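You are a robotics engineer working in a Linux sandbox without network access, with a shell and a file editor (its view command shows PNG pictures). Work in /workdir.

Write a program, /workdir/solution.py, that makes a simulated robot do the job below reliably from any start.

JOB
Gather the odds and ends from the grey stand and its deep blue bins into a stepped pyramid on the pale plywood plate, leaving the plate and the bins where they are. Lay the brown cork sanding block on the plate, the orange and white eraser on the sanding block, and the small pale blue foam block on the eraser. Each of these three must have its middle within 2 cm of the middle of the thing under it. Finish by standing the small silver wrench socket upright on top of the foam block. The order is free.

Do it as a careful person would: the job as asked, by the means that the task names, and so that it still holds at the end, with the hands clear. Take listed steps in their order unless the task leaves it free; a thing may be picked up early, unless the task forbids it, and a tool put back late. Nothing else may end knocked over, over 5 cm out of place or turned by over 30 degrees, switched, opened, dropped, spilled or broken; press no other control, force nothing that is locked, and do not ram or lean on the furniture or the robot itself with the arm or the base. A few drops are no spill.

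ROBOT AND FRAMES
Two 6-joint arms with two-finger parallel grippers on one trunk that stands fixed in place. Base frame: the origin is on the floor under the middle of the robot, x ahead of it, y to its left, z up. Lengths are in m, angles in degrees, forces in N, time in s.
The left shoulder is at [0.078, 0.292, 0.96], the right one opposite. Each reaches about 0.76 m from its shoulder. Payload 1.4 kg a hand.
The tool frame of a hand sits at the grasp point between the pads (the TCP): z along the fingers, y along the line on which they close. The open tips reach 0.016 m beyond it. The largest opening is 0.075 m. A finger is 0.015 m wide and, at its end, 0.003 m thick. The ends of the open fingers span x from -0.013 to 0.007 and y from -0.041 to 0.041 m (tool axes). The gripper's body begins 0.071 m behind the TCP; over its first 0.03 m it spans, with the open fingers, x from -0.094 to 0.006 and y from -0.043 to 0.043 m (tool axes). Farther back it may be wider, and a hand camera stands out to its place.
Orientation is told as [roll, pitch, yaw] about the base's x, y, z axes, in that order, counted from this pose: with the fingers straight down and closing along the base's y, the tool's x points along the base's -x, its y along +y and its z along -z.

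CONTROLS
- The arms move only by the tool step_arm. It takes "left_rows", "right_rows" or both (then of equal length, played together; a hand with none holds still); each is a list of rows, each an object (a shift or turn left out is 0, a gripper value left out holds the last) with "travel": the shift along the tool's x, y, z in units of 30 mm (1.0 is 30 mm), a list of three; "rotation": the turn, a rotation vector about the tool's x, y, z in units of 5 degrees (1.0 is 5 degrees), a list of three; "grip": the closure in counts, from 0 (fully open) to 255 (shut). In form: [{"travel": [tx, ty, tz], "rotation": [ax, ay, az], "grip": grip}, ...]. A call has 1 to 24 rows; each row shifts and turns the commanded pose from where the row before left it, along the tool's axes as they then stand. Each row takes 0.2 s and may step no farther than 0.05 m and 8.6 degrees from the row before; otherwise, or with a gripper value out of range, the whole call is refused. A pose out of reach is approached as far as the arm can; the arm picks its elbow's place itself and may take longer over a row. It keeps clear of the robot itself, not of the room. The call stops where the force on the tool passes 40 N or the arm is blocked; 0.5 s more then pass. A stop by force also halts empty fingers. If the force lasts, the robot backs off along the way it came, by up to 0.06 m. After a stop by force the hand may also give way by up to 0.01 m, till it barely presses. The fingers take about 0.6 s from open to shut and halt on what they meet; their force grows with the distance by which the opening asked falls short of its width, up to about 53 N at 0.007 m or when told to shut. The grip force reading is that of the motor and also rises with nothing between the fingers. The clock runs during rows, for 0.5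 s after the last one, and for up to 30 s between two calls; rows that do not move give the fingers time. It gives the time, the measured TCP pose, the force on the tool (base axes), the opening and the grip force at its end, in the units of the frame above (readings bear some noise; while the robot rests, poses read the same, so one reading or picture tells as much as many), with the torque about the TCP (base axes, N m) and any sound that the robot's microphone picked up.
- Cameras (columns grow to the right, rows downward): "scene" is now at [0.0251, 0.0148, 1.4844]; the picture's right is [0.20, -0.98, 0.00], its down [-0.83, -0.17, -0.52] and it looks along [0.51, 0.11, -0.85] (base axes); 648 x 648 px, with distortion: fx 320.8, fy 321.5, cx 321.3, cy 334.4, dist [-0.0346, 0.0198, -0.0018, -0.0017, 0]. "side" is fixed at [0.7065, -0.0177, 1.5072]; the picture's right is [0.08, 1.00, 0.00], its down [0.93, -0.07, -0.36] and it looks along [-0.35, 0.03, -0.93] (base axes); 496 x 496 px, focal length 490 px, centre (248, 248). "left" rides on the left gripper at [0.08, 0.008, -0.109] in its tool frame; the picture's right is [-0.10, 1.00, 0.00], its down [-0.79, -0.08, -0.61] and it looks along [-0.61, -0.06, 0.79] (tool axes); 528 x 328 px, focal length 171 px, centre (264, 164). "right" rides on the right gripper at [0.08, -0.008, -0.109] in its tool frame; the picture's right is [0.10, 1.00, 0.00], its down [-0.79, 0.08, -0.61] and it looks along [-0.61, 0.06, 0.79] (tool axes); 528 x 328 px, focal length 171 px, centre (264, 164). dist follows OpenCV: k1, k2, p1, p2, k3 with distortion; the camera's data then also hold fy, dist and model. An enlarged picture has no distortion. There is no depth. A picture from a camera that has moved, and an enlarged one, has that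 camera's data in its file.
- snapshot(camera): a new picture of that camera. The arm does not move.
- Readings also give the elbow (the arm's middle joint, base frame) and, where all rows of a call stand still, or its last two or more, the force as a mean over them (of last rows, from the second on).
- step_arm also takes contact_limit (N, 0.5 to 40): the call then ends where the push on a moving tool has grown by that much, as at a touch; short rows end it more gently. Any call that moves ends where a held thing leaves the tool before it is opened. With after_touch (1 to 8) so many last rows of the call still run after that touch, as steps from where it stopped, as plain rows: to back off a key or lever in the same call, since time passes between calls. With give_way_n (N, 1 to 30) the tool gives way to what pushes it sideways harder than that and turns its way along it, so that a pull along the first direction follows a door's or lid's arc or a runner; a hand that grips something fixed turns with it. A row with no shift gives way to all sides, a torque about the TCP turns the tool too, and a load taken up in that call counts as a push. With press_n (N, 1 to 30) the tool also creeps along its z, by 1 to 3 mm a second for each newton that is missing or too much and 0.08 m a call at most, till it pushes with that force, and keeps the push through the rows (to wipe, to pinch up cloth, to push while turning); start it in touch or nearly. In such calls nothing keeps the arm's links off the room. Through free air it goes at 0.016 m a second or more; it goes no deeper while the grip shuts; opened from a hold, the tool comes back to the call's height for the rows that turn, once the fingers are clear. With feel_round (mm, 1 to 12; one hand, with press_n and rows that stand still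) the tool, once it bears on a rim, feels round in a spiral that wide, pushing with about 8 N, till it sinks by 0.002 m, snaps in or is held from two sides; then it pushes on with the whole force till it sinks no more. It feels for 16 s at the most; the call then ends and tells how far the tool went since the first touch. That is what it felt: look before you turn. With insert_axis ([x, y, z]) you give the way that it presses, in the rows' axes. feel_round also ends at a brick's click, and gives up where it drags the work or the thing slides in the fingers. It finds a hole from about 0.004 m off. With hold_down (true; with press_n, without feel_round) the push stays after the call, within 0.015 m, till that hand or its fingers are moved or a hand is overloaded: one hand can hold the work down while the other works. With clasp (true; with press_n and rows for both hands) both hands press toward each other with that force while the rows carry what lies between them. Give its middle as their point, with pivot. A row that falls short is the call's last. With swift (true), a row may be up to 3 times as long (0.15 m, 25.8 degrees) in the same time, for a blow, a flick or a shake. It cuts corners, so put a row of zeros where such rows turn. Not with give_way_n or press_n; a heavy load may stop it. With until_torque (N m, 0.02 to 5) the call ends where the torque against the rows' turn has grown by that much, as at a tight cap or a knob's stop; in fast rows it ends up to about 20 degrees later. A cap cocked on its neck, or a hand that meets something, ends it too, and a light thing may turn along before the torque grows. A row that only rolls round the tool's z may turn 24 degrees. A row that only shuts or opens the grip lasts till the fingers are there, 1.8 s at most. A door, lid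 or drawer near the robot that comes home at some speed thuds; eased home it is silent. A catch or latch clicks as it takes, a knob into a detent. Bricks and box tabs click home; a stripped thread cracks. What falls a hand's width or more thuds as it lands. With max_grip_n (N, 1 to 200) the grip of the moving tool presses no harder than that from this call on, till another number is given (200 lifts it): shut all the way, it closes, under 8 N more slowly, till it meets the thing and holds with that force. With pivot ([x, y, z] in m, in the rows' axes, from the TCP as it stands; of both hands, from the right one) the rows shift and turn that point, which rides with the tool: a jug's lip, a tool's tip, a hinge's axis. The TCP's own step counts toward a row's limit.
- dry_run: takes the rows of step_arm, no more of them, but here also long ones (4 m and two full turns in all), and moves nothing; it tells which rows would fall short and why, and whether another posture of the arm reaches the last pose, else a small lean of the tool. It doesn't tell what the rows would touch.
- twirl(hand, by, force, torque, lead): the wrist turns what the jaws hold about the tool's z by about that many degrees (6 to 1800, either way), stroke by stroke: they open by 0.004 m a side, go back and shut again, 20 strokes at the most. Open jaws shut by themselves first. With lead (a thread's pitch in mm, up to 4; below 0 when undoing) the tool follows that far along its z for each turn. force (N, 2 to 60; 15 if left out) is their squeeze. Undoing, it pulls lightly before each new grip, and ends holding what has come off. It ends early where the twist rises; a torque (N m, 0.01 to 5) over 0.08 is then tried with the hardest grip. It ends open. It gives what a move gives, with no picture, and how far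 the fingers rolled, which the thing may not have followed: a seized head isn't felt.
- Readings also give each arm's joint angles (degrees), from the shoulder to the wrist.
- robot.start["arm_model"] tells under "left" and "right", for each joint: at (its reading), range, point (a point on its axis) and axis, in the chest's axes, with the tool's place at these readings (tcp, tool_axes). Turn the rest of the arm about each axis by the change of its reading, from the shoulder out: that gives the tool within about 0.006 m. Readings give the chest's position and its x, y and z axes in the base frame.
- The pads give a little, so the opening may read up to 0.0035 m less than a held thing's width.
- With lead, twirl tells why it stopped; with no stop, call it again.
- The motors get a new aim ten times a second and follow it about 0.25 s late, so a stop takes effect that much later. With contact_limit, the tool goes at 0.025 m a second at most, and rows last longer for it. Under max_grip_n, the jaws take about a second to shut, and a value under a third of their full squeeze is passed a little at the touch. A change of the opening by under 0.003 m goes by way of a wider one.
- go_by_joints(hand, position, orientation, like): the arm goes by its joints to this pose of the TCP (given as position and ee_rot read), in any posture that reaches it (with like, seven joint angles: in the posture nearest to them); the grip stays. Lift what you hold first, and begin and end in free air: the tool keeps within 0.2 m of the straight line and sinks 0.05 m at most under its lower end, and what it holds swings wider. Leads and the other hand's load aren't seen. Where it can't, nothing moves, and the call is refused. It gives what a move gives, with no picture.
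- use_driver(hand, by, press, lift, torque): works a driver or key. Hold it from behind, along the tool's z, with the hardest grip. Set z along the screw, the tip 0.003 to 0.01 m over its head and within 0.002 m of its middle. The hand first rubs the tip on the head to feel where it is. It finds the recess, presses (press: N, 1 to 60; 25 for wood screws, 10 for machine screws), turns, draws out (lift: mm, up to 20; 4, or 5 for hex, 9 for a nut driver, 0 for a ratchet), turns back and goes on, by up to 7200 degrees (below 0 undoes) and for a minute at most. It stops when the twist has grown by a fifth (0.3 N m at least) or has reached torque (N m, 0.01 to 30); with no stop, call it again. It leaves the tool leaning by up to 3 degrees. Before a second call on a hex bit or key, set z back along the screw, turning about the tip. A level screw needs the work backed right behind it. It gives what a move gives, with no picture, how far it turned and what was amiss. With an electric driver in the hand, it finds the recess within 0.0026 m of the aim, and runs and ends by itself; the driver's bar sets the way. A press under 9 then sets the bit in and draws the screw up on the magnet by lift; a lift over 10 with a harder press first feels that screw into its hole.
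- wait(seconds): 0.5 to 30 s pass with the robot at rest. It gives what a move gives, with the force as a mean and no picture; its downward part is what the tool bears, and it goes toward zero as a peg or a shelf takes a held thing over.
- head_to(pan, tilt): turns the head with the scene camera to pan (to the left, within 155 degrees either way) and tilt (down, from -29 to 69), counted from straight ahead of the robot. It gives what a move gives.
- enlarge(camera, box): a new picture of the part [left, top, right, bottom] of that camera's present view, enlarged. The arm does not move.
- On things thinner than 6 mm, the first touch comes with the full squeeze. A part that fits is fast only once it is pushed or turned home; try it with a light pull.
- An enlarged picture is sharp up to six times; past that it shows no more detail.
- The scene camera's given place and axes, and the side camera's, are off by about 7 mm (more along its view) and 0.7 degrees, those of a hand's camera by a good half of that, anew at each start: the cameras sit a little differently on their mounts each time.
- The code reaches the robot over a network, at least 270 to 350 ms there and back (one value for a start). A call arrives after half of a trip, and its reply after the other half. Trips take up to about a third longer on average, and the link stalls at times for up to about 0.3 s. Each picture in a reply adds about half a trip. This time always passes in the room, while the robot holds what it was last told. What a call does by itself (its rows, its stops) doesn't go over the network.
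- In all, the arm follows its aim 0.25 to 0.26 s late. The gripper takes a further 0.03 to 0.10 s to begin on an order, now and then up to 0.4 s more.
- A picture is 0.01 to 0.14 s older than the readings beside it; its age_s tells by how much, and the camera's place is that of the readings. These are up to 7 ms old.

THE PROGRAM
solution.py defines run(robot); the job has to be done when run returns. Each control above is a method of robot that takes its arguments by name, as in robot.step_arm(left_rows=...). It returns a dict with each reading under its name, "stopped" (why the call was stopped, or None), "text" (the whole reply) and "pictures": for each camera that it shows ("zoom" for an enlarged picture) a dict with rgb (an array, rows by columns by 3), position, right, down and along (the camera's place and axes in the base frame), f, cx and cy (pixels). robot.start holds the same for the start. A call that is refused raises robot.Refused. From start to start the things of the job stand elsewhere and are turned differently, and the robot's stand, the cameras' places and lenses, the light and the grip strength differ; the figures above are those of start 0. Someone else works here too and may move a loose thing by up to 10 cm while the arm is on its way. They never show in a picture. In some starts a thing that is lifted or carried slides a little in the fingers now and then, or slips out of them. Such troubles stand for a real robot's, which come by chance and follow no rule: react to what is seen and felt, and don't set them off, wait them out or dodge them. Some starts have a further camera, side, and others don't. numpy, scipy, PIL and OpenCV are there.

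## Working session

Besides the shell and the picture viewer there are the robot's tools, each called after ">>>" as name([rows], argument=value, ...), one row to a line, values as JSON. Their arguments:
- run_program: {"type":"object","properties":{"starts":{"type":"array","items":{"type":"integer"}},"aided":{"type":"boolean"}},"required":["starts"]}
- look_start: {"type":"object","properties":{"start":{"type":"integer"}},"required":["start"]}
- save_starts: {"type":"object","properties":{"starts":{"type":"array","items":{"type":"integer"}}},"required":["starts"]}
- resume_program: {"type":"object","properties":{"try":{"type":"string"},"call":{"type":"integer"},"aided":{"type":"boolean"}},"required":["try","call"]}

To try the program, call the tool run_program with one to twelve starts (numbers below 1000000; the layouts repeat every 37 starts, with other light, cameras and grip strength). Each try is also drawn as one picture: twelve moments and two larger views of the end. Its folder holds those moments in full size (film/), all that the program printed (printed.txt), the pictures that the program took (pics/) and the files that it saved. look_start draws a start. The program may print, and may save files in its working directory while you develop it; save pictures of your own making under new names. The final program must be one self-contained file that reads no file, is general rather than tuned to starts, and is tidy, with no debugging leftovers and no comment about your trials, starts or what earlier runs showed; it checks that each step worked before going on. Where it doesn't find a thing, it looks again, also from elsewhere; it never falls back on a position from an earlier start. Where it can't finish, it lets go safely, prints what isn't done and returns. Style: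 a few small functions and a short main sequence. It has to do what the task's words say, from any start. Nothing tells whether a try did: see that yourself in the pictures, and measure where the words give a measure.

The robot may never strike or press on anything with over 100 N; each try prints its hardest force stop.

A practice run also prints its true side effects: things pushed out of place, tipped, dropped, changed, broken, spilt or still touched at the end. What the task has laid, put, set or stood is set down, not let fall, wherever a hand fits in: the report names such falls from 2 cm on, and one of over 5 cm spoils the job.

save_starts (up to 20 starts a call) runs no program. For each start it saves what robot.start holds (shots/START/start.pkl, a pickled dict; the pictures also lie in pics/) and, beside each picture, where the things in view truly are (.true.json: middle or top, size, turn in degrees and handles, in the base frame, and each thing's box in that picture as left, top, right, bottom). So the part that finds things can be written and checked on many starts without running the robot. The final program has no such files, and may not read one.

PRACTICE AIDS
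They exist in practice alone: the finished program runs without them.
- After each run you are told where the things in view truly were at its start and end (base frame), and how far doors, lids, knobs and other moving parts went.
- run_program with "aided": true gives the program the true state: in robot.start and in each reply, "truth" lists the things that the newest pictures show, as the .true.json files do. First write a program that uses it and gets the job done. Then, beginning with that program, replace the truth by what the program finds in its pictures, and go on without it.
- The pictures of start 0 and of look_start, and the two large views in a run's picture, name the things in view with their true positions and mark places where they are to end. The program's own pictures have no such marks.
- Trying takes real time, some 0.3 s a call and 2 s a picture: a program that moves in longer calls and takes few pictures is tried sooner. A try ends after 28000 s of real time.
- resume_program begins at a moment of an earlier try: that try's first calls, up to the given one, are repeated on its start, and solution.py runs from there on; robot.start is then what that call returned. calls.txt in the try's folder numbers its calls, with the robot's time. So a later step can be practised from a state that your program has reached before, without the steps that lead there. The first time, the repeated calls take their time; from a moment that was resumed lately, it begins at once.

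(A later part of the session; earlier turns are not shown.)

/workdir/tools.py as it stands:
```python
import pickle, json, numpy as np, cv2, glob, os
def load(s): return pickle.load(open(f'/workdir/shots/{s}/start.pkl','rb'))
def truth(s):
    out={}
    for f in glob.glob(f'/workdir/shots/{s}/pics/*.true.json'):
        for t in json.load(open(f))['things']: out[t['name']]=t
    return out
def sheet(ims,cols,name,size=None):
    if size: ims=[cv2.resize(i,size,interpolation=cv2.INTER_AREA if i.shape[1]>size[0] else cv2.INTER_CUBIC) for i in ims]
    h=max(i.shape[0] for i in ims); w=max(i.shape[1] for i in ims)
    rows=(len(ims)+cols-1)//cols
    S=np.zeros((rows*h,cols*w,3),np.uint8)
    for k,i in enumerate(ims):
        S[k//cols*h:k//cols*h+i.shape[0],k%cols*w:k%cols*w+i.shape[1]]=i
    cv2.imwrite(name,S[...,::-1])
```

View /workdir/pics/a.png

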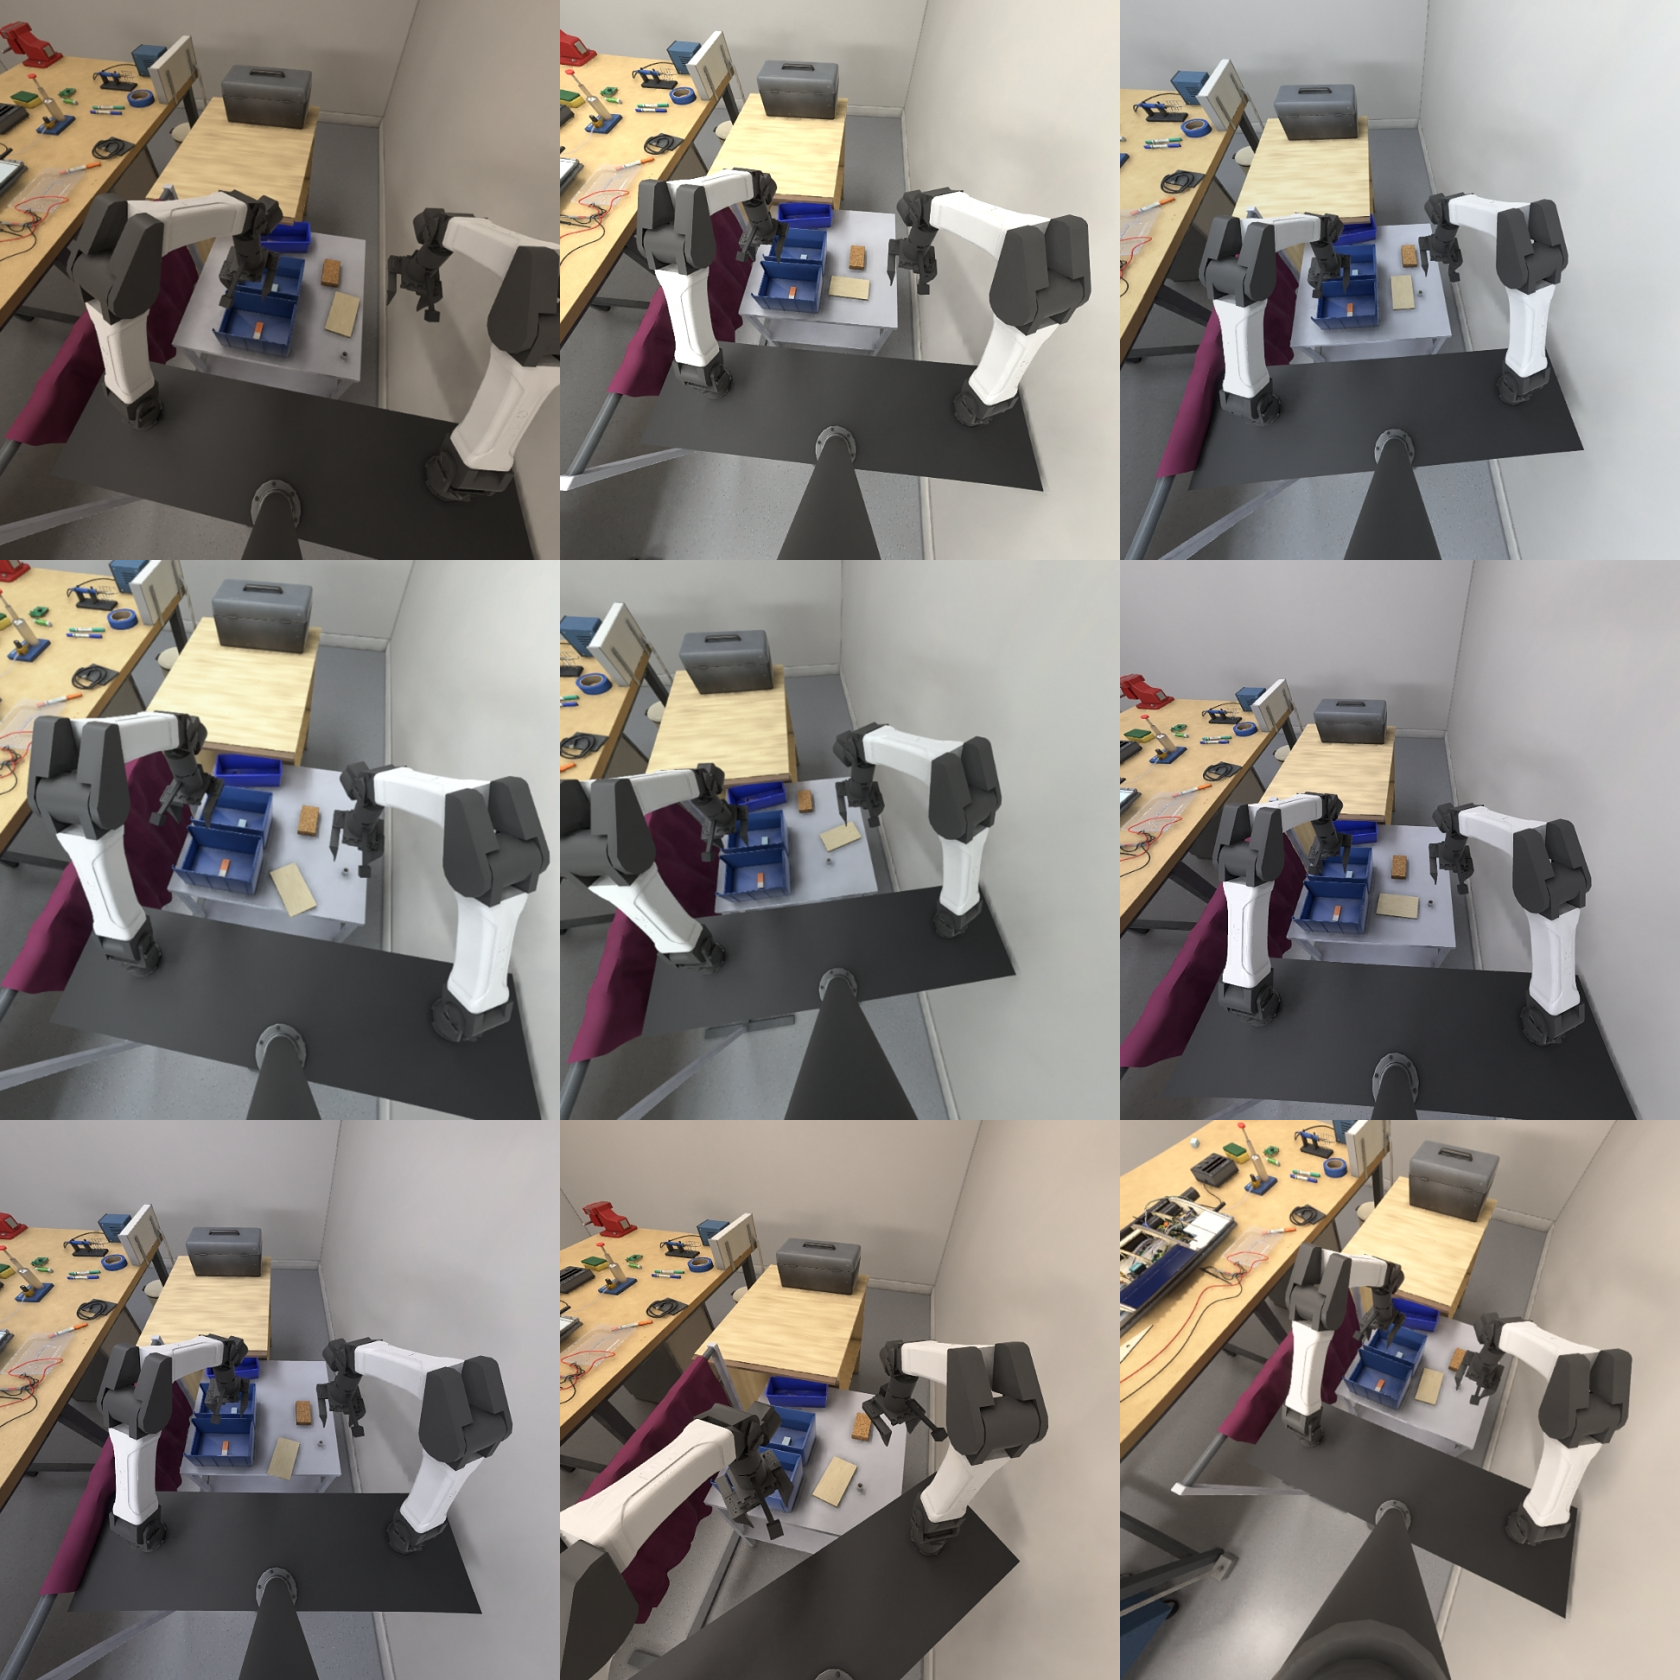

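```bash
cd /workdir; python3 -c "
from tools import *
for s in list(range(20,38))+[44,74]:
    d=load(s); T=truth(s)
    print(s,list(d['pictures'])[3:],d['left_position'],d['right_position'],d['head pan, tilt'],d['left_ee_rot'])
    print('    ',' | '.join(f\"{n[:6]} {t['centre'][0]} {t['centre'][1]} {t['foot_top_z'][0]} {t['yaw']}\" for n,t in T.items() if 'size' in t))
    print('    ',[t['corners'] for n,t in T.items() if 'corners' in t])
"; python3 -c "
import sys; sys.path.insert(0,'/workdir')
from tools import *
sheet([load(s)['pictures']['side']['rgb'] for s in [0,1,2,3,4,7,9,13,18]],3,'/workdir/pics/a.png')
"
```

```text
20 ['side'] [0.3883, 0.1872, 0.9065] [0.3828, -0.0941, 0.8384] [8.0, 68.7] [0.3, -0.3, -0.1]
     sandin 0.702 0.077 0.6 180.0 | plywoo 0.409 -0.107 0.6 103.0 | eraser 0.337 0.247 0.604 180.0 | foam o 0.507 0.227 0.604 180.0 | wrench 0.52 -0.131 0.6 25.0 | tubing 0.337 0.247 0.6 180.0 | spares 0.507 0.247 0.6 180.0
     [[[-0.093, 0.47, 0.518], [0.577, 0.472, 0.632], [0.574, 0.533, 0.657], [-0.083, 0.515, 0.88]]]
21 ['side'] [0.3745, 0.1277, 0.8782] [0.4244, -0.2267, 0.8423] [9.5, 61.3] [0.0, -0.4, -0.3]
     sandin 0.612 -0.142 0.6 180.0 | plywoo 0.408 -0.049 0.6 170.0 | eraser 0.387 0.158 0.604 180.0 | foam o 0.557 0.138 0.604 180.0 | wrench 0.381 -0.189 0.6 27.0 | tubing 0.387 0.158 0.6 180.0 | spares 0.557 0.158 0.6 180.0
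     [[[-0.043, 0.47, 0.518], [0.627, 0.472, 0.632], [0.624, 0.533, 0.657], [-0.033, 0.515, 0.88]]]
22 ['side'] [0.4259, 0.244, 0.8978] [0.3978, -0.1661, 0.8445] [0.3, 61.9] [0.4, -0.5, -0.1]
     sandin 0.664 -0.076 0.6 180.0 | plywoo 0.415 -0.003 0.6 124.0 | eraser 0.337 0.236 0.604 180.0 | foam o 0.507 0.216 0.604 180.0 | wrench 0.427 -0.188 0.6 173.0 | spares 0.507 0.236 0.6 180.0 | tubing 0.337 0.236 0.6 180.0 | blue p 0.736 0.241 0.6 -169.0 | spanne 0.738 0.226 0.602 -92.0
     [[[-0.093, 0.47, 0.518], [0.577, 0.472, 0.632], [0.574, 0.533, 0.657], [-0.083, 0.515, 0.88]]]
23 ['side'] [0.3661, 0.1495, 0.9037] [0.3802, -0.1029, 0.8241] [11.1, 61.7] [0.3, -0.4, -0.2]
     sandin 0.627 -0.003 0.6 180.0 | plywoo 0.404 -0.07 0.6 163.0 | eraser 0.387 0.21 0.604 180.0 | foam o 0.557 0.19 0.604 180.0 | wrench 0.551 -0.18 0.6 -140.0 | tubing 0.387 0.21 0.6 180.0 | spares 0.557 0.21 0.6 180.0
     [[[-0.045, 0.426, 0.896], [0.63, 0.42, 0.634], [0.624, 0.485, 0.654], [-0.043, 0.472, 0.855]]]
24 ['side'] [0.4085, 0.2953, 0.8406] [0.3337, -0.0044, 0.8423] [8.9, 51.4] [0.0, -0.6, -0.2]
     sandin 0.667 0.155 0.6 180.0 | plywoo 0.402 0.112 0.6 155.0 | eraser 0.387 0.328 0.604 180.0 | foam o 0.557 0.308 0.604 180.0 | wrench 0.523 -0.105 0.6 -150.0 | tubing 0.387 0.328 0.6 180.0 | spares 0.557 0.328 0.6 180.0 | blue p 0.786 0.334 0.6 -169.0 | spanne 0.788 0.319 0.602 -92.0
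     [[[-0.043, 0.47, 0.518], [0.627, 0.472, 0.632], [0.624, 0.533, 0.657], [-0.033, 0.515, 0.88]]]
25 ['side'] [0.2726, -0.0275, 0.8881] [0.3821, -0.3883, 0.9028] [-26.7, 64.7] [-0.2, -0.6, -0.2]
     sandin 0.602 -0.436 0.6 135.0 | plywoo 0.34 -0.197 0.6 111.0 | eraser 0.499 -0.048 0.604 135.0 | foam o 0.605 -0.182 0.604 135.0 | wrench 0.338 -0.379 0.6 -105.0 | tubing 0.499 -0.048 0.6 135.0 | spares 0.619 -0.168 0.6 135.0
     [[[0.337, 0.398, 0.518], [0.813, -0.074, 0.632], [0.854, -0.029, 0.657], [0.376, 0.424, 0.88]]]
26 ['side'] [0.3542, 0.1746, 0.8899] [0.3585, -0.1674, 0.8826] [15.1, 60.0] [0.3, -0.1, -0.1]
     sandin 0.69 -0.153 0.6 180.0 | plywoo 0.496 -0.056 0.6 100.0 | eraser 0.387 0.169 0.604 180.0 | foam o 0.557 0.149 0.604 180.0 | wrench 0.405 -0.182 0.6 -94.0 | tubing 0.387 0.169 0.6 180.0 | spares 0.557 0.169 0.6 180.0
     [[[-0.043, 0.47, 0.518], [0.627, 0.472, 0.632], [0.624, 0.533, 0.657], [-0.033, 0.515, 0.88]]]
27 ['side'] [0.3481, 0.1866, 0.8589] [0.3781, -0.1145, 0.8237] [14.5, 59.9] [0.2, -0.1, -0.2]
     sandin 0.673 -0.025 0.6 180.0 | plywoo 0.511 -0.111 0.6 -17.0 | eraser 0.387 0.24 0.604 180.0 | foam o 0.557 0.22 0.604 180.0 | wrench 0.375 -0.057 0.6 88.0 | tubing 0.387 0.24 0.6 180.0 | spares 0.557 0.24 0.6 180.0
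     [[[-0.043, 0.47, 0.518], [0.627, 0.472, 0.632], [0.624, 0.533, 0.657], [-0.033, 0.515, 0.88]]]
28 ['side'] [0.3485, 0.1866, 0.9021] [0.3805, -0.1032, 0.8605] [-3.8, 49.5] [0.3, -0.2, -0.2]
     sandin 0.685 -0.042 0.6 180.0 | plywoo 0.476 0.067 0.6 -29.0 | eraser 0.387 0.276 0.604 180.0 | foam o 0.557 0.256 0.604 180.0 | wrench 0.437 -0.189 0.6 51.0 | tubing 0.387 0.276 0.6 180.0 | spares 0.557 0.276 0.6 180.0
     [[[-0.043, 0.47, 0.518], [0.627, 0.472, 0.632], [0.624, 0.533, 0.657], [-0.033, 0.515, 0.88]]]
29 ['side'] [0.3706, 0.14, 0.8094] [0.3694, -0.1369, 0.9058] [11.2, 68.8] [0.2, -0.5, -0.2]
     sandin 0.563 -0.118 0.6 180.0 | plywoo 0.384 -0.054 0.6 -155.0 | eraser 0.345 0.15 0.604 180.0 | foam o 0.515 0.13 0.604 180.0 | wrench 0.372 -0.166 0.6 -40.0 | tubing 0.345 0.15 0.6 180.0 | spares 0.515 0.15 0.6 180.0 | blue p 0.745 0.155 0.6 -169.0 | spanne 0.747 0.14 0.602 -92.0
     [[[-0.045, 0.427, 0.897], [0.63, 0.42, 0.634], [0.624, 0.485, 0.654], [-0.044, 0.472, 0.855]]]
30 ['side'] [0.3847, 0.2889, 0.845] [0.3842, -0.0841, 0.8631] [-5.0, 55.9] [0.3, -0.2, -0.7]
     sandin 0.679 0.043 0.6 180.0 | plywoo 0.487 0.057 0.6 -67.0 | eraser 0.387 0.29 0.604 180.0 | foam o 0.557 0.27 0.604 180.0 | wrench 0.449 -0.183 0.6 58.0 | tubing 0.387 0.29 0.6 180.0 | spares 0.557 0.29 0.6 180.0
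     [[[-0.043, 0.47, 0.518], [0.627, 0.472, 0.632], [0.624, 0.533, 0.657], [-0.033, 0.515, 0.88]]]
31 ['side'] [0.4292, 0.33, 0.8317] [0.3307, -0.039, 0.8994] [8.8, 55.1] [0.5, -0.3, -0.6]
     sandin 0.654 0.053 0.6 -180.0 | plywoo 0.434 0.038 0.6 -141.0 | eraser 0.387 0.27 0.604 -180.0 | foam o 0.557 0.25 0.604 -180.0 | wrench 0.576 -0.048 0.6 142.0 | tubing 0.387 0.27 0.6 -180.0 | spares 0.557 0.27 0.6 -180.0 | blue p 0.786 0.275 0.6 -169.0 | spanne 0.788 0.26 0.602 -92.0
     [[[-0.043, 0.47, 0.518], [0.627, 0.472, 0.632], [0.624, 0.533, 0.657], [-0.034, 0.515, 0.88]]]
32 ['side'] [0.3838, 0.0909, 0.8288] [0.3619, -0.1601, 0.8165] [11.3, 68.8] [0.3, -0.3, -0.4]
     sandin 0.614 -0.124 0.6 180.0 | plywoo 0.427 -0.133 0.6 33.0 | eraser 0.387 0.101 0.604 180.0 | foam o 0.557 0.081 0.604 180.0 | wrench 0.581 -0.215 0.6 31.0 | tubing 0.387 0.101 0.6 180.0 | spares 0.557 0.101 0.6 180.0
     [[[-0.044, 0.426, 0.898], [0.629, 0.42, 0.634], [0.624, 0.485, 0.654], [-0.043, 0.472, 0.853]]]
33 ['side'] [0.3685, 0.142, 0.8705] [0.3532, -0.1745, 0.9018] [12.4, 61.3] [0.1, -0.4, -0.3]
     sandin 0.567 -0.101 0.6 180.0 | plywoo 0.332 -0.064 0.6 157.0 | eraser 0.337 0.155 0.604 180.0 | foam o 0.507 0.135 0.604 180.0 | wrench 0.505 -0.183 0.6 -150.0 | tubing 0.337 0.155 0.6 180.0 | spares 0.507 0.155 0.6 180.0 | blue p 0.736 0.16 0.6 -169.0
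     [[[-0.093, 0.47, 0.518], [0.577, 0.472, 0.632], [0.574, 0.533, 0.657], [-0.083, 0.515, 0.88]]]
34 ['side'] [0.4254, 0.3298, 0.8117] [0.3264, -0.0639, 0.8832] [9.4, 67.2] [0.4, 0.1, -0.7]
     sandin 0.651 0.022 0.6 180.0 | plywoo 0.44 0.03 0.6 -21.0 | eraser 0.337 0.238 0.604 180.0 | foam o 0.507 0.218 0.604 180.0 | wrench 0.346 -0.107 0.6 26.0 | spares 0.507 0.238 0.6 180.0 | tubing 0.337 0.238 0.6 180.0 | blue p 0.736 0.243 0.6 -169.0 | spanne 0.738 0.228 0.602 -92.0
     [[[-0.093, 0.47, 0.518], [0.577, 0.472, 0.632], [0.574, 0.533, 0.657], [-0.083, 0.515, 0.88]]]
35 ['side'] [0.357, 0.1707, 0.9075] [0.4234, -0.1501, 0.8101] [3.2, 68.8] [0.2, -0.3, -0.1]
     sandin 0.671 -0.023 0.6 180.0 | plywoo 0.413 -0.082 0.6 163.0 | eraser 0.349 0.15 0.604 180.0 | foam o 0.519 0.13 0.604 180.0 | wrench 0.506 -0.241 0.6 175.0 | tubing 0.349 0.15 0.6 180.0 | spares 0.519 0.15 0.6 180.0
     [[[-0.044, 0.426, 0.898], [0.629, 0.421, 0.634], [0.624, 0.485, 0.654], [-0.043, 0.471, 0.889]]]
36 ['side'] [0.3529, 0.178, 0.8412] [0.3775, -0.1191, 0.8097] [7.6, 65.2] [0.2, -0.2, -0.1]
     sandin 0.686 0.007 0.6 180.0 | plywoo 0.433 -0.001 0.6 180.0 | eraser 0.419 0.2 0.604 180.0 | foam o 0.589 0.18 0.604 180.0 | wrench 0.568 -0.123 0.6 30.0 | tubing 0.419 0.2 0.6 180.0 | spares 0.589 0.2 0.6 180.0
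     [[[-0.043, 0.47, 0.518], [0.627, 0.472, 0.632], [0.624, 0.533, 0.657], [-0.033, 0.515, 0.88]]]
37 ['side'] [0.3791, 0.1125, 0.8895] [0.3738, -0.1266, 0.8281] [0.2, 65.8] [0.2, -0.4, -0.2]
     sandin 0.672 -0.068 0.6 180.0 | plywoo 0.51 -0.127 0.6 -9.0 | eraser 0.387 0.151 0.604 180.0 | foam o 0.557 0.131 0.604 180.0 | wrench 0.355 -0.141 0.6 -18.0 | tubing 0.387 0.151 0.6 180.0 | spares 0.557 0.151 0.6 180.0
     []
44 ['side'] [0.2723, -0.0059, 0.8485] [0.2925, -0.4246, 0.9162] [-31.3, 57.3] [-0.8, 0.1, -0.3]
     sandin 0.506 -0.472 0.6 135.0 | plywoo 0.375 -0.268 0.6 121.0 | eraser 0.489 -0.058 0.604 135.0 | foam o 0.595 -0.192 0.604 135.0 | wrench 0.309 -0.322 0.6 -137.0 | tubing 0.489 -0.058 0.6 135.0 | spares 0.61 -0.178 0.6 135.0
     [[[0.337, 0.398, 0.518], [0.813, -0.074, 0.632], [0.854, -0.029, 0.657], [0.376, 0.424, 0.88]]]
74 ['side'] [0.3782, 0.1152, 0.9111] [0.3693, -0.1332, 0.8908] [6.5, 61.5] [0.3, -0.4, -0.2]
     sandin 0.672 -0.068 0.6 180.0 | plywoo 0.51 -0.127 0.6 -9.0 | eraser 0.387 0.151 0.604 180.0 | foam o 0.557 0.131 0.604 180.0 | wrench 0.355 -0.141 0.6 -18.0 | tubing 0.387 0.151 0.6 180.0 | spares 0.557 0.151 0.6 180.0
     []
```

View /workdir/pics/a.png

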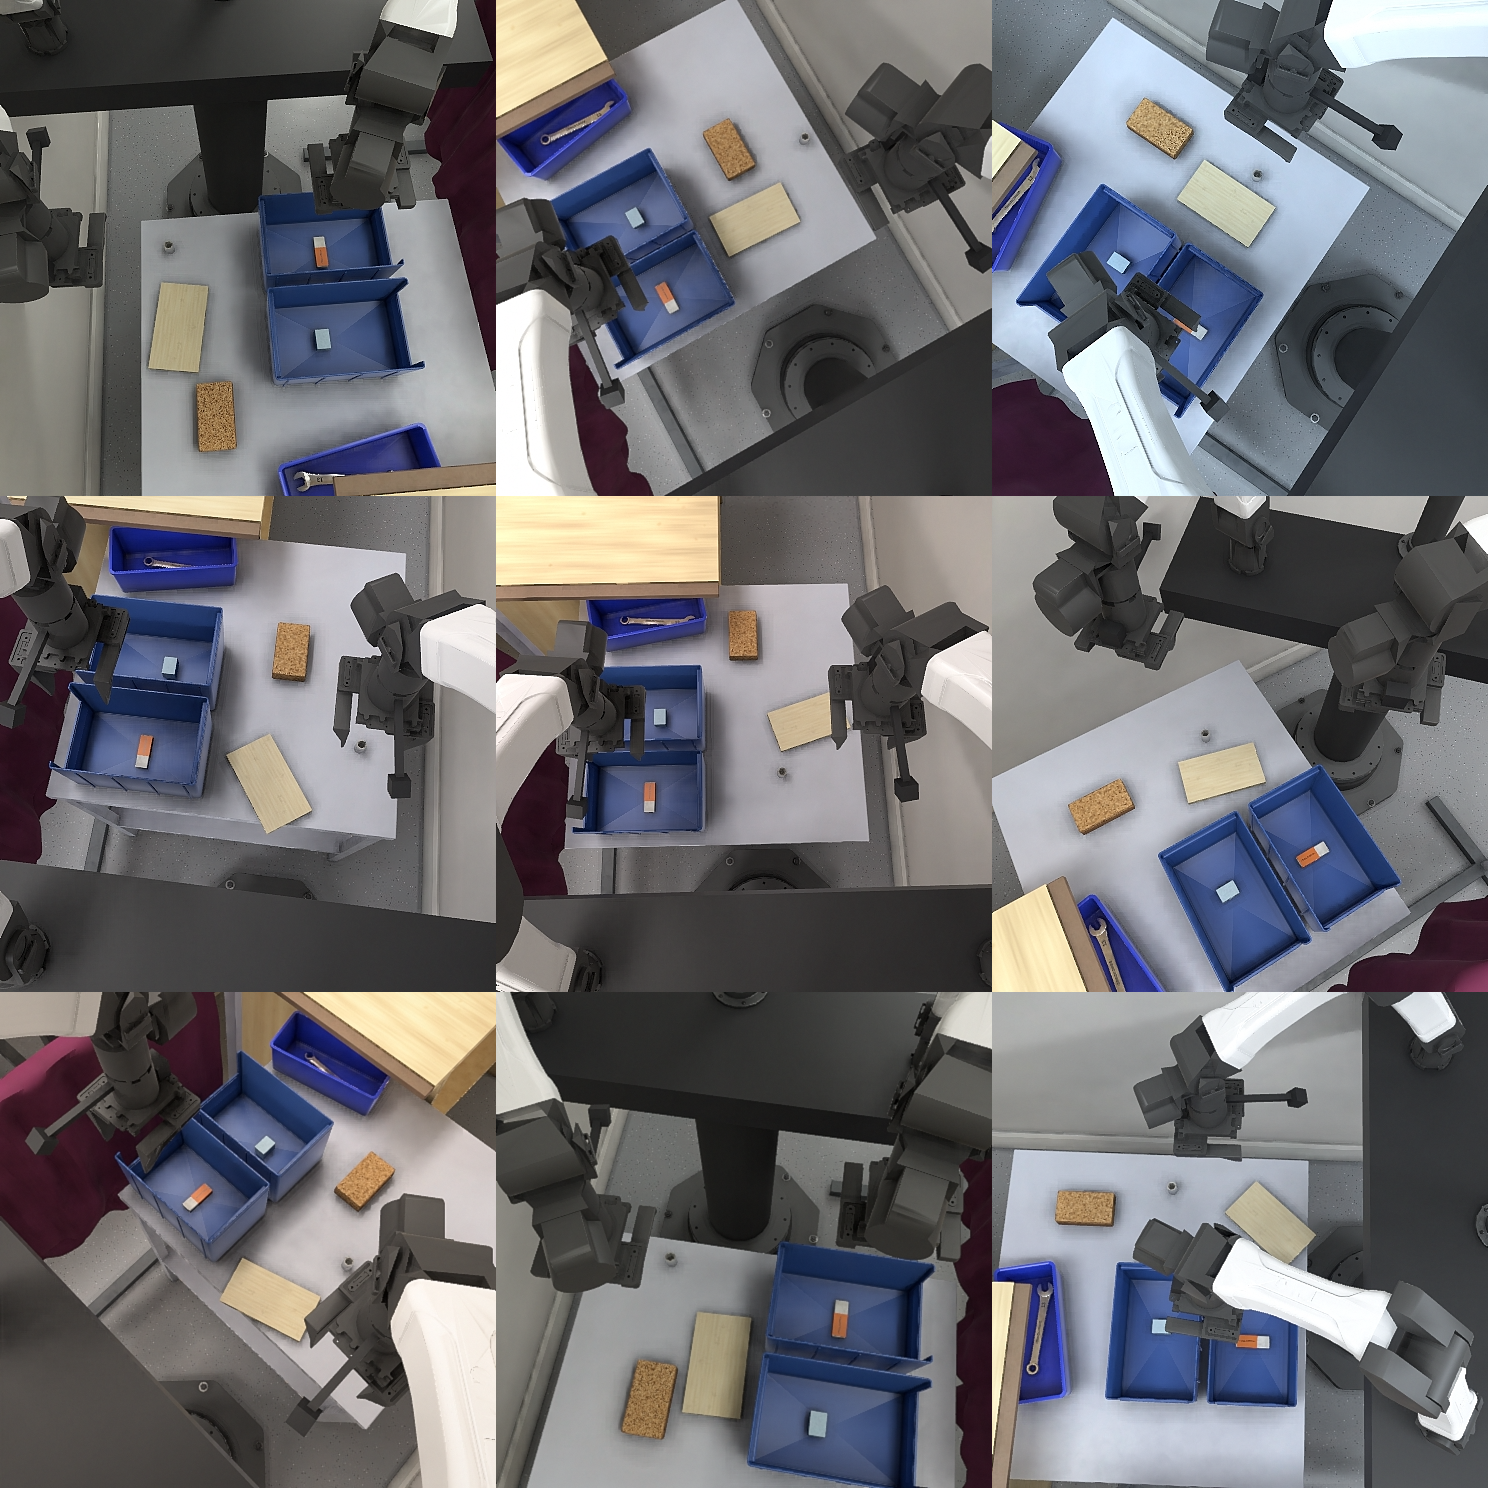

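```bash
cd /workdir; cat > kin.py <<'E'
import numpy as np
from scipy.spatial.transform import Rotation as Rot
DOWN=np.diag([-1.,1,-1])
def rv(v): return Rot.from_rotvec(v).as_matrix()
def rz(d): return rv([0,0,np.radians(d)])
def ry(d): return rv([0,np.radians(d),0])
def rx(d): return rv([np.radians(d),0,0])
class Arm:
    def __init__(s,start,hand):
        m=start['arm_model'][hand]; idx=[0,1,3,4,5,6]
        C=np.array(start['chest axes']).T; c=np.array(start['chest position'])
        s.at=np.radians(np.array(m['at'])[idx]); s.lim=np.radians(np.array(m['range'])[idx])
        s.pt=np.array(m['point'])[idx]@C.T+c; s.ax=np.array(m['axis'])[idx]@C.T
        s.ax/=np.linalg.norm(s.ax,axis=1)[:,None]
        s.p0=C@np.array(m['tcp'])+c; s.R0=C@np.array(m['tool_axes']).T
    def fk(s,q):
        R=np.eye(3); t=np.zeros(3); P=[];A=[]
        for i in range(6):
            P.append(R@s.pt[i]+t);A.append(R@s.ax[i])
            Q=rv(s.ax[i]*(q[i]-s.at[i]))
            t=R@(s.pt[i]-Q@s.pt[i])+t; R=R@Q
        return R@s.p0+t,R@s.R0,np.array(P),np.array(A)
    def ik(s,p,R,q=None):
        q=s.at.copy() if q is None else q.copy()
        for i in range(60):
            p1,R1,P,A=s.fk(q)
            e=np.r_[p-p1,0.2*Rot.from_matrix(R@R1.T).as_rotvec()]
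            if np.linalg.norm(e)<1e-4: break
            J=np.vstack([np.cross(A,p1-P).T,0.2*A.T])
            dq=np.linalg.solve(J.T@J+1e-4*np.eye(6),J.T@e)
            dq*=min(1,0.5/np.abs(dq).max())
            q=np.clip(q+dq,s.lim[:,0],s.lim[:,1])
        return q,np.linalg.norm(e)
E
python3 -c "
from tools import *; from kin import *
np.set_printoptions(precision=3,suppress=True,linewidth=200)
for s in range(37):
    d=load(s);T=truth(s); b=T['sanding block']; yaw=(b['yaw']+90)%180-90
    out=[]
    for h in ['left','right']:
        a=Arm(d,h)
        for off in [0,0.02,0.04]:
            best=None
            for pitch in range(0,61,5):
                p=np.array(b['centre'])+rz(yaw)@[-off,0,0.01]
                q,e=a.ik(p,rz(yaw)@ry(-pitch)@DOWN)
                if e<3e-4 and np.degrees(q[2])<160: best=pitch;break
            out.append(best)
    print(s,b['centre'][:2],out)
"

```

```text
0 [0.672, -0.068] [None, None, None, 50, 45, 35]
1 [0.639, -0.024] [60, 50, 45, 45, 40, 35]
2 [0.672, -0.116] [None, None, None, 45, 35, 30]
3 [0.618, 0.018] [40, 35, 30, 50, 40, 35]
4 [0.696, 0.052] [None, 55, 45, None, None, None]
5 [0.615, 0.025] [40, 35, 30, 50, 45, 35]
6 [0.557, -0.113] [55, 50, 45, 15, 10, 5]
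7 [0.506, -0.472] [None, None, None, 0, 0, 0]
8 [0.648, -0.02] [60, 50, 45, 50, 45, 40]
9 [0.687, 0.093] [50, 45, 40, None, None, None]
10 [0.609, 0.027] [35, 30, 25, 45, 40, 35]
11 [0.674, -0.02] [None, None, 55, 60, 50, 45]
12 [0.648, 0.032] [45, 40, 35, None, 55, 50]
13 [0.561, -0.043] [35, 30, 25, 20, 15, 15]
14 [0.672, -0.074] [None, None, None, 50, 40, 35]
15 [0.572, -0.16] [None, None, None, 15, 10, 5]
16 [0.563, 0.036] [25, 20, 15, 35, 30, 25]
17 [0.698, 0.001] [None, None, 60, None, None, 60]
18 [0.672, -0.076] [None, None, None, 50, 40, 35]
19 [0.687, -0.048] [None, None, None, 60, 50, 45]
20 [0.702, 0.077] [60, 50, 45, None, None, None]
21 [0.612, -0.142] [None, None, None, 25, 20, 15]
22 [0.664, -0.076] [None, None, None, 45, 40, 35]
23 [0.627, -0.003] [50, 40, 35, 45, 40, 35]
24 [0.667, 0.155] [40, 30, 25, None, None, None]
25 [0.602, -0.436] [None, None, None, 20, 15, 10]
26 [0.69, -0.153] [None, None, None, 45, 40, 35]
27 [0.673, -0.025] [None, None, 55, 60, 50, 45]
28 [0.685, -0.042] [None, None, None, 60, 50, 45]
29 [0.563, -0.118] [60, 55, 50, 15, 10, 5]
30 [0.679, 0.043] [55, 50, 45, None, None, None]
31 [0.654, 0.053] [45, 40, 35, None, None, 55]
32 [0.614, -0.124] [None, None, None, 25, 20, 15]
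33 [0.567, -0.101] [55, 50, 45, 15, 10, 10]
34 [0.651, 0.022] [50, 45, 40, None, 55, 45]
35 [0.671, -0.023] [None, None, 55, 60, 50, 45]
36 [0.686, 0.007] [None, 60, 50, None, None, 55]
```

```bash
cd /workdir; cat > base.py <<'E'
import numpy as np, pickle, time
from scipy.spatial.transform import Rotation as Rot
np.set_printoptions(precision=4,suppress=True,linewidth=200)
DOWN=np.diag([-1.,1,-1])
def rv(v): return Rot.from_rotvec(v).as_matrix()
def rz(d): return rv([0,0,np.radians(d)])
def ry(d): return rv([0,np.radians(d),0])
def rx(d): return rv([np.radians(d),0,0])
def pose(r,h): return np.array(r[h+'_position']),Rot.from_euler('xyz',r[h+'_ee_rot'],degrees=True).as_matrix()@DOWN
class H:
    def __init__(s,robot,h):
        s.robot=robot;s.h=h;s.r=robot.start;s.p,s.R=pose(s.r,h)
    def go(s,p,R,grip=None,step=0.03,still=1,**k):
        p=np.array(p,float)
        w=Rot.from_matrix(s.R.T@R).as_rotvec()
        n=max(1,int(np.ceil(max(np.linalg.norm(p-s.p)/step,np.degrees(np.linalg.norm(w))/7))))
        rows=[];Rc=s.R
        for i in range(n):
            row=dict(travel=list(Rc.T@(p-s.p)/n/0.03),rotation=list(np.degrees(w)/n/5))
            if grip is not None: row['grip']=grip
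            rows.append(row);Rc=Rc@rv(w/n)
        rows+=[{}]*still
        for i in range(0,len(rows),24):
            s.r=s.robot.step_arm(**{s.h+'_rows':rows[i:i+24]},**k)
        s.p,s.R=p,R
        pm,Rm=pose(s.r,s.h)
        print(s.h,'cmd',p,'err mm',(pm-p)*1000,'rot',np.degrees(Rot.from_matrix(Rm@R.T).as_rotvec()).round(1),'F',s.r[s.h+'_contact_force'],'q',s.r[s.h+'_joint angles'],s.r['stopped'],s.r['t'],list(s.r.get('pictures',{})))
        return s.r
LOG=[]
def keep(tag,r):
    LOG.append((tag,r)); pickle.dump(LOG,open('log.pkl','wb'))
E
cat base.py > solution.py; cat >> solution.py <<'E'
def run(robot):
    L=H(robot,'left');R=H(robot,'right')
    t=time.time()
    r=L.go([0.36,0.3,0.93],DOWN); print(r['text']); print(r.keys(),time.time()-t); print(r.get('truth'))
    keep('a',r)
    r=robot.snapshot(camera='scene');print(r['text'],r.keys()); keep('scene',r)
    r=robot.enlarge(camera='scene',box=[220,240,440,460]);print(r['text'],r.keys()); keep('zoom',r)
    for name,Rr in [('down',DOWN),('p60',ry(-60)@DOWN),('yaw90',rz(90)@DOWN),('r',rz(90)@ry(-70)@DOWN)]:
        if name=='r': Rr=ry(-60)@rz(80)@DOWN
        r=R.go([0.42,-0.08,0.86],Rr); keep(name,r)
        r=robot.enlarge(camera='scene',box=[300,180,540,420]);keep(name+'s',r)
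        r=robot.enlarge(camera='side',box=[40,20,340,320]);keep(name+'d',r)
    r=R.go([0.42,-0.08,0.80],DOWN)
    r=robot.enlarge(camera='right',box=[164,64,364,264]);keep('hz',r);print(r['text'])
    for d in [0.001,0.002,0.003,0.004,0.003,0.002,0.001,0,-0.002]:
        r=R.go([0.42+d,-0.08+d,0.80+d],DOWN)
    r=R.go([0.42,-0.08,0.80],DOWN,grip=255,still=4);keep('shut',r);print(r['text'])
    print(robot.dry_run(right_rows=[dict(travel=[-10,0,0])])['text'])
    print(robot.wait(seconds=0.5)['text'])
E
```

```text
(no output)
```

>>> run_program(starts=[0], aided=true)

```text
start 0: the program ran to its end; ended at 39 s after 29 calls; force stops 0; side effects: none; picture: runs/003_start0/film.png
truly, at the start (base frame, m): sanding block middle [0.672, -0.068, 0.615], turned 180.0 degrees; plywood hatch blank middle [0.51, -0.127, 0.606], turned -9.0 degrees; eraser middle [0.387, 0.151, 0.61], turned 180.0 degrees; foam offcut middle [0.557, 0.131, 0.615], turned 180.0 degrees; wrench socket middle [0.355, -0.141, 0.614], turned -18.0 degrees; tubing bin middle [0.387, 0.151, 0.662], turned 180.0 degrees; spares bin middle [0.557, 0.151, 0.662], turned 180.0 degrees; maroon dust sheet middle [0.297, 0.501, 0.67], its own corners [[0.621, 0.532, 0.372], [-0.008, 0.516, 0.382], [-0.042, 0.474, 0.484], [0.616, 0.474, 0.492]], 7% lying open
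truly, at the end (base frame, m): sanding block middle [0.672, -0.068, 0.615], turned 180.0 degrees; plywood hatch blank middle [0.51, -0.127, 0.606], turned -9.0 degrees; eraser middle [0.387, 0.151, 0.61], turned 180.0 degrees; foam offcut middle [0.557, 0.131, 0.615], turned 180.0 degrees; wrench socket middle [0.355, -0.141, 0.614], turned -18.0 degrees; tubing bin middle [0.387, 0.151, 0.662], turned 180.0 degrees; spares bin middle [0.557, 0.151, 0.662], turned 180.0 degrees; maroon dust sheet middle [0.297, 0.501, 0.67], its own corners [[0.621, 0.532, 0.372], [-0.008, 0.516, 0.382], [-0.042, 0.474, 0.484], [0.616, 0.474, 0.492]], 7% lying open
.4, 56.7, 90.4, 28.6] None 31.5 []
right cmd [ 0.421 -0.079  0.801] err mm [-0.3  0.3  1.6] rot [-0.2 -0.4  0.3] F [-3.1, -1.6, 0.8] q [28.8, 50.3, 0.0, 73.2, 56.2, 90.4, 28.6] None 32.8 []
right cmd [ 0.42 -0.08  0.8 ] err mm [0.1 0.8 0.8] rot [-0.3 -0.3  0.2] F [0.6, 0.8, 0.7] q [28.8, 50.3, 0.0, 73.7, 55.8, 90.4, 28.6] None 34.2 []
right cmd [ 0.418 -0.082  0.798] err mm [-0.8  0.5 -1.3] rot [-0.4 -0.   0.2] F [2.6, 2.6, -0.2] q [28.7, 50.2, 0.0, 74.9, 55.1, 90.4, 28.5] None 35.5 []
right cmd [ 0.42 -0.08  0.8 ] err mm [-1.3 -0.1 -0.5] rot [-0.2 -0.   0.2] F [-2.3, -0.5, -0.4] q [28.7, 50.3, 0.0, 74.1, 55.7, 90.2, 28.5] None 37.3 []
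t: 37.3
left_position: [0.3595, 0.3003, 0.9258]
left_ee_rot: [0.3, 0.7, 0.2]
left_contact_force: [0.4, -0.7, -1.4]
left_mean force: [1.03, -0.44, -1.16]
left_wrist_torque: [0.04, -0.05, 0.03]
left_grip_width: 0.0751
left_finger_force: 0.0
left_joint angles: [0.1, 17.3, 0.0, 97.1, 66.3, 90.3, 0.3]
left_elbow: [0.1558, 0.298, 1.2125]
right_position: [0.4187, -0.0801, 0.7995]
right_ee_rot: [-0.2, 0.0, 0.2]
right_contact_force: [-2.3, -0.5, -0.4]
right_mean force: [-3.4, -1.53, -0.12]
right_wrist_torque: [-0.04, -0.03, -0.02]
right_grip_width: 0.0
right_finger_force: 35.9
right_joint angles: [28.7, 50.3, 0.0, 74.1, 55.7, 90.2, 28.5]
right_elbow: [0.2577, -0.1932, 1.1305]
right joints allow a turn about the tool's z of: [90.0, -150.0]
chest position: [-0.0002, 0.0001, 0.96]
chest axes: [[1.0, 0.0, 0.0], [0.0, 1.0, 0.0], [0.0, 0.0, 1.0]]
head pan, tilt: [11.7, 58.4]
right hand would fall short: row 1 (row 1: the arm can't take that pose from this posture; short by 0.221 m and 0.0 degrees; no clear posture reaches the last pose from here)
t: 39.0
left_position: [0.3595, 0.3003, 0.9259]
left_ee_rot: [0.3, 0.7, 0.2]
left_contact_force: [1.3, -0.1, -1.7]
left_mean force: [0.68, -0.43, -1.18]
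left_wrist_torque: [0.06, 0.01, 0.06]
left_grip_width: 0.0751
left_finger_force: 0.1
left_joint angles: [0.1, 17.3, 0.0, 97.1, 66.3, 90.3, 0.3]
left_elbow: [0.1558, 0.298, 1.2125]
right_position: [0.4188, -0.0801, 0.7995]
right_ee_rot: [-0.2, 0.0, 0.2]
right_contact_force: [-3.3, -1.4, 0.3]
right_mean force: [-2.91, -0.86, -0.33]
right_wrist_torque: [-0.01, -0.04, -0.03]
right_grip_width: 0.0
right_finger_force: 36.1
right_joint angles: [28.7, 50.3, 0.0, 74.1, 55.7, 90.2, 28.5]
right_elbow: [0.2577, -0.1932, 1.1305]
chest position: [-0.0002, 0.0001, 0.96]
chest axes: [[1.0, 0.0, 0.0], [0.0, 1.0, 0.0], [0.0, 0.0, 1.0]]
head pan, tilt: [11.7, 58.4]
```

```bash
cd /workdir; ls runs/003_start0 runs/003_start0/pics; grep -v -E '^(left|right)_|^chest|^head' runs/003_start0/printed.txt | cut -c1-600; cat runs/003_start0/calls.txt | head -8 | cut -c1-200
```

```text
runs/003_start0:
calls.txt
film
film.png
log.pkl
pics
printed.txt
solution.py

runs/003_start0/pics:
000_left.json
000_left.png
000_right.json
000_right.png
000_scene.json
000_scene.png
000_side.json
000_side.png
002_scene.json
002_scene.png
003_zoom.json
003_zoom.png
005_zoom.json
005_zoom.png
006_zoom.json
006_zoom.png
009_zoom.json
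009_zoom.png
010_zoom.json
010_zoom.png
013_zoom.json
013_zoom.png
014_zoom.json
014_zoom.png
016_zoom.json
016_zoom.png
017_zoom.json
017_zoom.png
020_zoom.json
020_zoom.png
left cmd [0.36 0.3  0.93] err mm [-1.8 -0.3 -5.8] rot [0.4 1.1 0.1] F [-0.3, -1.0, -1.1] q [0.2, 17.4, 0.0, 97.4, 66.3, 90.4, 0.3] None 2.1 []
t: 2.1
left joints allow a turn about the tool's z of: [120.0, -120.0]
dict_keys(['stopped', 'text', 't', 'left_position', 'left_ee_rot', 'left_contact_force', 'left_wrist_torque', 'left_grip_width', 'left_finger_force', 'left_joint angles', 'left_elbow', 'right_position', 'right_ee_rot', 'right_contact_force', 'right_wrist_torque', 'right_grip_width', 'right_finger_force', 'right_joint angles', 'right_elbow', "left joints allow a turn about the tool's z of", 'chest position', 'chest axes', 'head pan, tilt', 'truth', 'pictures']) 3.5234315395355225
[{'name': 'sanding block', 'centre': [0.672, -0.068, 0.615], 'size': [0.11, 0.062, 0.03], 'yaw': 180.0, 'tilt': 0, 'foot_top_z': [0.6, 0.63]}, {'name': 'plywood hatch blank', 'centre': [0.51, -0.127, 0.606], 'size': [0.16, 0.09, 0.012], 'yaw': -9.0, 'tilt': 0, 'foot_top_z': [0.6, 0.612]}, {'name': 'eraser', 'centre': [0.387, 0.151, 0.61], 'size': [0.062, 0.022, 0.012], 'yaw': 180.0, 'tilt': 0, 'foot_top_z': [0.604, 0.616]}, {'name': 'foam offcut', 'centre': [0.557, 0.131, 0.615], 'size': [0.035, 0.025, 0.022], 'yaw': 180.0, 'tilt': 0, 'foot_top_z': [0.604, 0.626]}, {'name': 'wrench socket', 'c
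taken dict_keys(['stopped', 'text', 'taken', 'truth', 'pictures'])
2.92 times; it has an f, cx and cy of its own dict_keys(['stopped', 'text', '2.92 times; it has an f, cx and cy of its own', 'truth', 'pictures'])
right cmd [ 0.42 -0.08  0.86] err mm [-1.3  0.8  2.6] rot [ 0.7 -0.2  0.4] F [-5.9, -3.1, -0.4] q [28.5, 45.5, 0.0, 67.8, 66.2, 89.4, 28.2] None 5.5 []
right cmd [ 0.42 -0.08  0.86] err mm [ 0.7  1.  -1.7] rot [ 0.1  0.4 -0.1] F [2.8, 1.4, -0.1] q [42.7, 17.1, 0.0, 134.1, -22.6, 125.9, 25.2] None 9.4 []
right cmd [ 0.42 -0.08  0.86] err mm [ 0.2 -0.5  2.4] rot [ 0.4 -0.4 -0.6] F [-3.1, -1.5, 0.5] q [36.1, 42.3, 0.0, 73.5, 63.7, 89.9, -53.3] None 14.5 []
right cmd [ 0.42 -0.08  0.86] err mm [1.9 1.8 3.1] rot [ 0.8 -0.3  0.1] F [-0.4, 0.6, 2.6] q [50.0, 25.0, 0.0, 130.3, -24.0, 131.2, -48.9] None 18.5 []
right cmd [ 0.42 -0.08  0.8 ] err mm [-0.6  0.9  3.2] rot [-0.1 -0.8  0.5] F [-7.9, -5.3, 0.2] q [28.9, 49.5, 0.0, 74.5, 55.3, 90.4, 28.4] None 23.4 []
1.64 times; it has an f, cx and cy of its own
right cmd [ 0.421 -0.079  0.801] err mm [0.4 0.5 3.2] rot [ 0.  -0.8  0.4] F [-5.4, -3.4, 1.0] q [28.8, 49.8, 0.0, 73.8, 55.7, 90.4, 28.4] None 25.2 []
right cmd [ 0.422 -0.078  0.802] err mm [-0.1  0.3  2.8] rot [ 0.  -0.9  0.4] F [-4.2, -2.4, 0.2] q [28.9, 49.9, 0.0, 73.3, 56.0, 90.4, 28.5] None 26.5 []
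right cmd [ 0.423 -0.077  0.803] err mm [0.3 0.  3. ] rot [ 0.  -0.8  0.3] F [-4.8, -2.9, -0.2] q [28.9, 50.3, 0.0, 72.5, 56.5, 90.4, 28.5] None 27.7 []
right cmd [ 0.424 -0.076  0.804] err mm [ 0.  -0.1  2.8] rot [ 0.  -0.9  0.3] F [-5.3, -3.1, 0.2] q [28.9, 50.4, 0.0, 72.0, 56.8, 90.4, 28.6] None 29.0 []
right cmd [ 0.423 -0.077  0.803] err mm [1.2 0.6 3.7] rot [ 0.  -0.9  0.3] F [-1.8, 0.3, 0.7] q [28.9, 50.4, 0.0, 72.0, 56.8, 90.4, 28.6] None 30.2 []
right cmd [ 0.422 -0.078  0.802] err mm [1.3 0.8 3.8] rot [-0.1 -0.7  0.3] F [0.8, 1.0, 1.4] q [28.8, 50.3, 0.0, 72.4, 56.7, 90.4, 28.6] None 31.5 []
right cmd [ 0.421 -0.079  0.801] err mm [-0.3  0.3  1.6] rot [-0.2 -0.4  0.3] F [-3.1, -1.6, 0.8] q [28.8, 50.3, 0.0, 73.2, 56.2, 90.4, 28.6] None 32.8 []
right cmd [ 0.42 -0.08  0.8 ] err mm [0.1 0.8 0.8] rot [-0.3 -0.3  0.2] F [0.6, 0.8, 0.7] q [28.8, 50.3, 0.0, 73.7, 55.8, 90.4, 28.6] None 34.2 []
right cmd [ 0.418 -0.082  0.798] err mm [-0.8  0.5 -1.3] rot [-0.4 -0.   0.2] F [2.6, 2.6, -0.2] q [28.7, 50.2, 0.0, 74.9, 55.1, 90.4, 28.5] None 35.5 []
right cmd [ 0.42 -0.08  0.8 ] err mm [-1.3 -0.1 -0.5] rot [-0.2 -0.   0.2] F [-2.3, -0.5, -0.4] q [28.7, 50.3, 0.0, 74.1, 55.7, 90.2, 28.5] None 37.3 []
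t: 37.3
right joints allow a turn about the tool's z of: [90.0, -150.0]
right hand would fall short: row 1 (row 1: the arm can't take that pose from this posture; short by 0.221 m and 0.0 degrees; no clear posture reaches the last pose from here)
t: 39.0
1 2.1 s step_arm
2 2.5 s snapshot
3 3.0 s enlarge
4 5.5 s step_arm
5 5.9 s enlarge
6 6.4 s enlarge
7 9.4 s step_arm
8 9.7 s enlarge
```

```bash
cd /workdir; python3 -c "
from tools import *
L=dict(pickle.load(open('runs/003_start0/log.pkl','rb')))
ks=['zoom','downs','downd','p60s','p60d','yaw90s','yaw90d','rs','rd']
for k in ks+['hz']:
    p=L[k]['pictures']['zoom']; print(k,p['rgb'].shape,p['f'],p['cx'],p['cy'],p['along'],p.keys())
sheet([L[k]['pictures']['zoom']['rgb'] for k in ks],3,'pics/a.png',(600,600))
"
```

```text
zoom (648, 648, 3) 935.7 297.4 277.0 [ 0.5127  0.1063 -0.852 ] dict_keys(['position', 'right', 'down', 'along', 'f', 'cx', 'cy', 'age_s', 'rgb'])
downs (648, 648, 3) 852.0 56.5 415.3 [ 0.5127  0.1063 -0.852 ] dict_keys(['position', 'right', 'down', 'along', 'f', 'cx', 'cy', 'age_s', 'rgb'])
downd (496, 496, 3) 810.5 343.9 377.0 [-0.3541  0.0276 -0.9348] dict_keys(['position', 'right', 'down', 'along', 'f', 'cx', 'cy', 'age_s', 'rgb'])
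p60s (648, 648, 3) 852.0 56.5 415.3 [ 0.5127  0.1063 -0.852 ] dict_keys(['position', 'right', 'down', 'along', 'f', 'cx', 'cy', 'age_s', 'rgb'])
p60d (496, 496, 3) 810.5 343.9 377.0 [-0.3541  0.0276 -0.9348] dict_keys(['position', 'right', 'down', 'along', 'f', 'cx', 'cy', 'age_s', 'rgb'])
yaw90s (648, 648, 3) 852.0 56.5 415.3 [ 0.5127  0.1063 -0.852 ] dict_keys(['position', 'right', 'down', 'along', 'f', 'cx', 'cy', 'age_s', 'rgb'])
yaw90d (496, 496, 3) 810.5 343.9 377.0 [-0.3541  0.0276 -0.9348] dict_keys(['position', 'right', 'down', 'along', 'f', 'cx', 'cy', 'age_s', 'rgb'])
rs (648, 648, 3) 852.0 56.5 415.3 [ 0.5127  0.1063 -0.852 ] dict_keys(['position', 'right', 'down', 'along', 'f', 'cx', 'cy', 'age_s', 'rgb'])
rd (496, 496, 3) 810.5 343.9 377.0 [-0.3541  0.0276 -0.9348] dict_keys(['position', 'right', 'down', 'along', 'f', 'cx', 'cy', 'age_s', 'rgb'])
hz (328, 528, 3) 280.1 264.0 164.0 [ 0.6173  0.0637 -0.7841] dict_keys(['position', 'right', 'down', 'along', 'f', 'cx', 'cy', 'age_s', 'rgb'])
```

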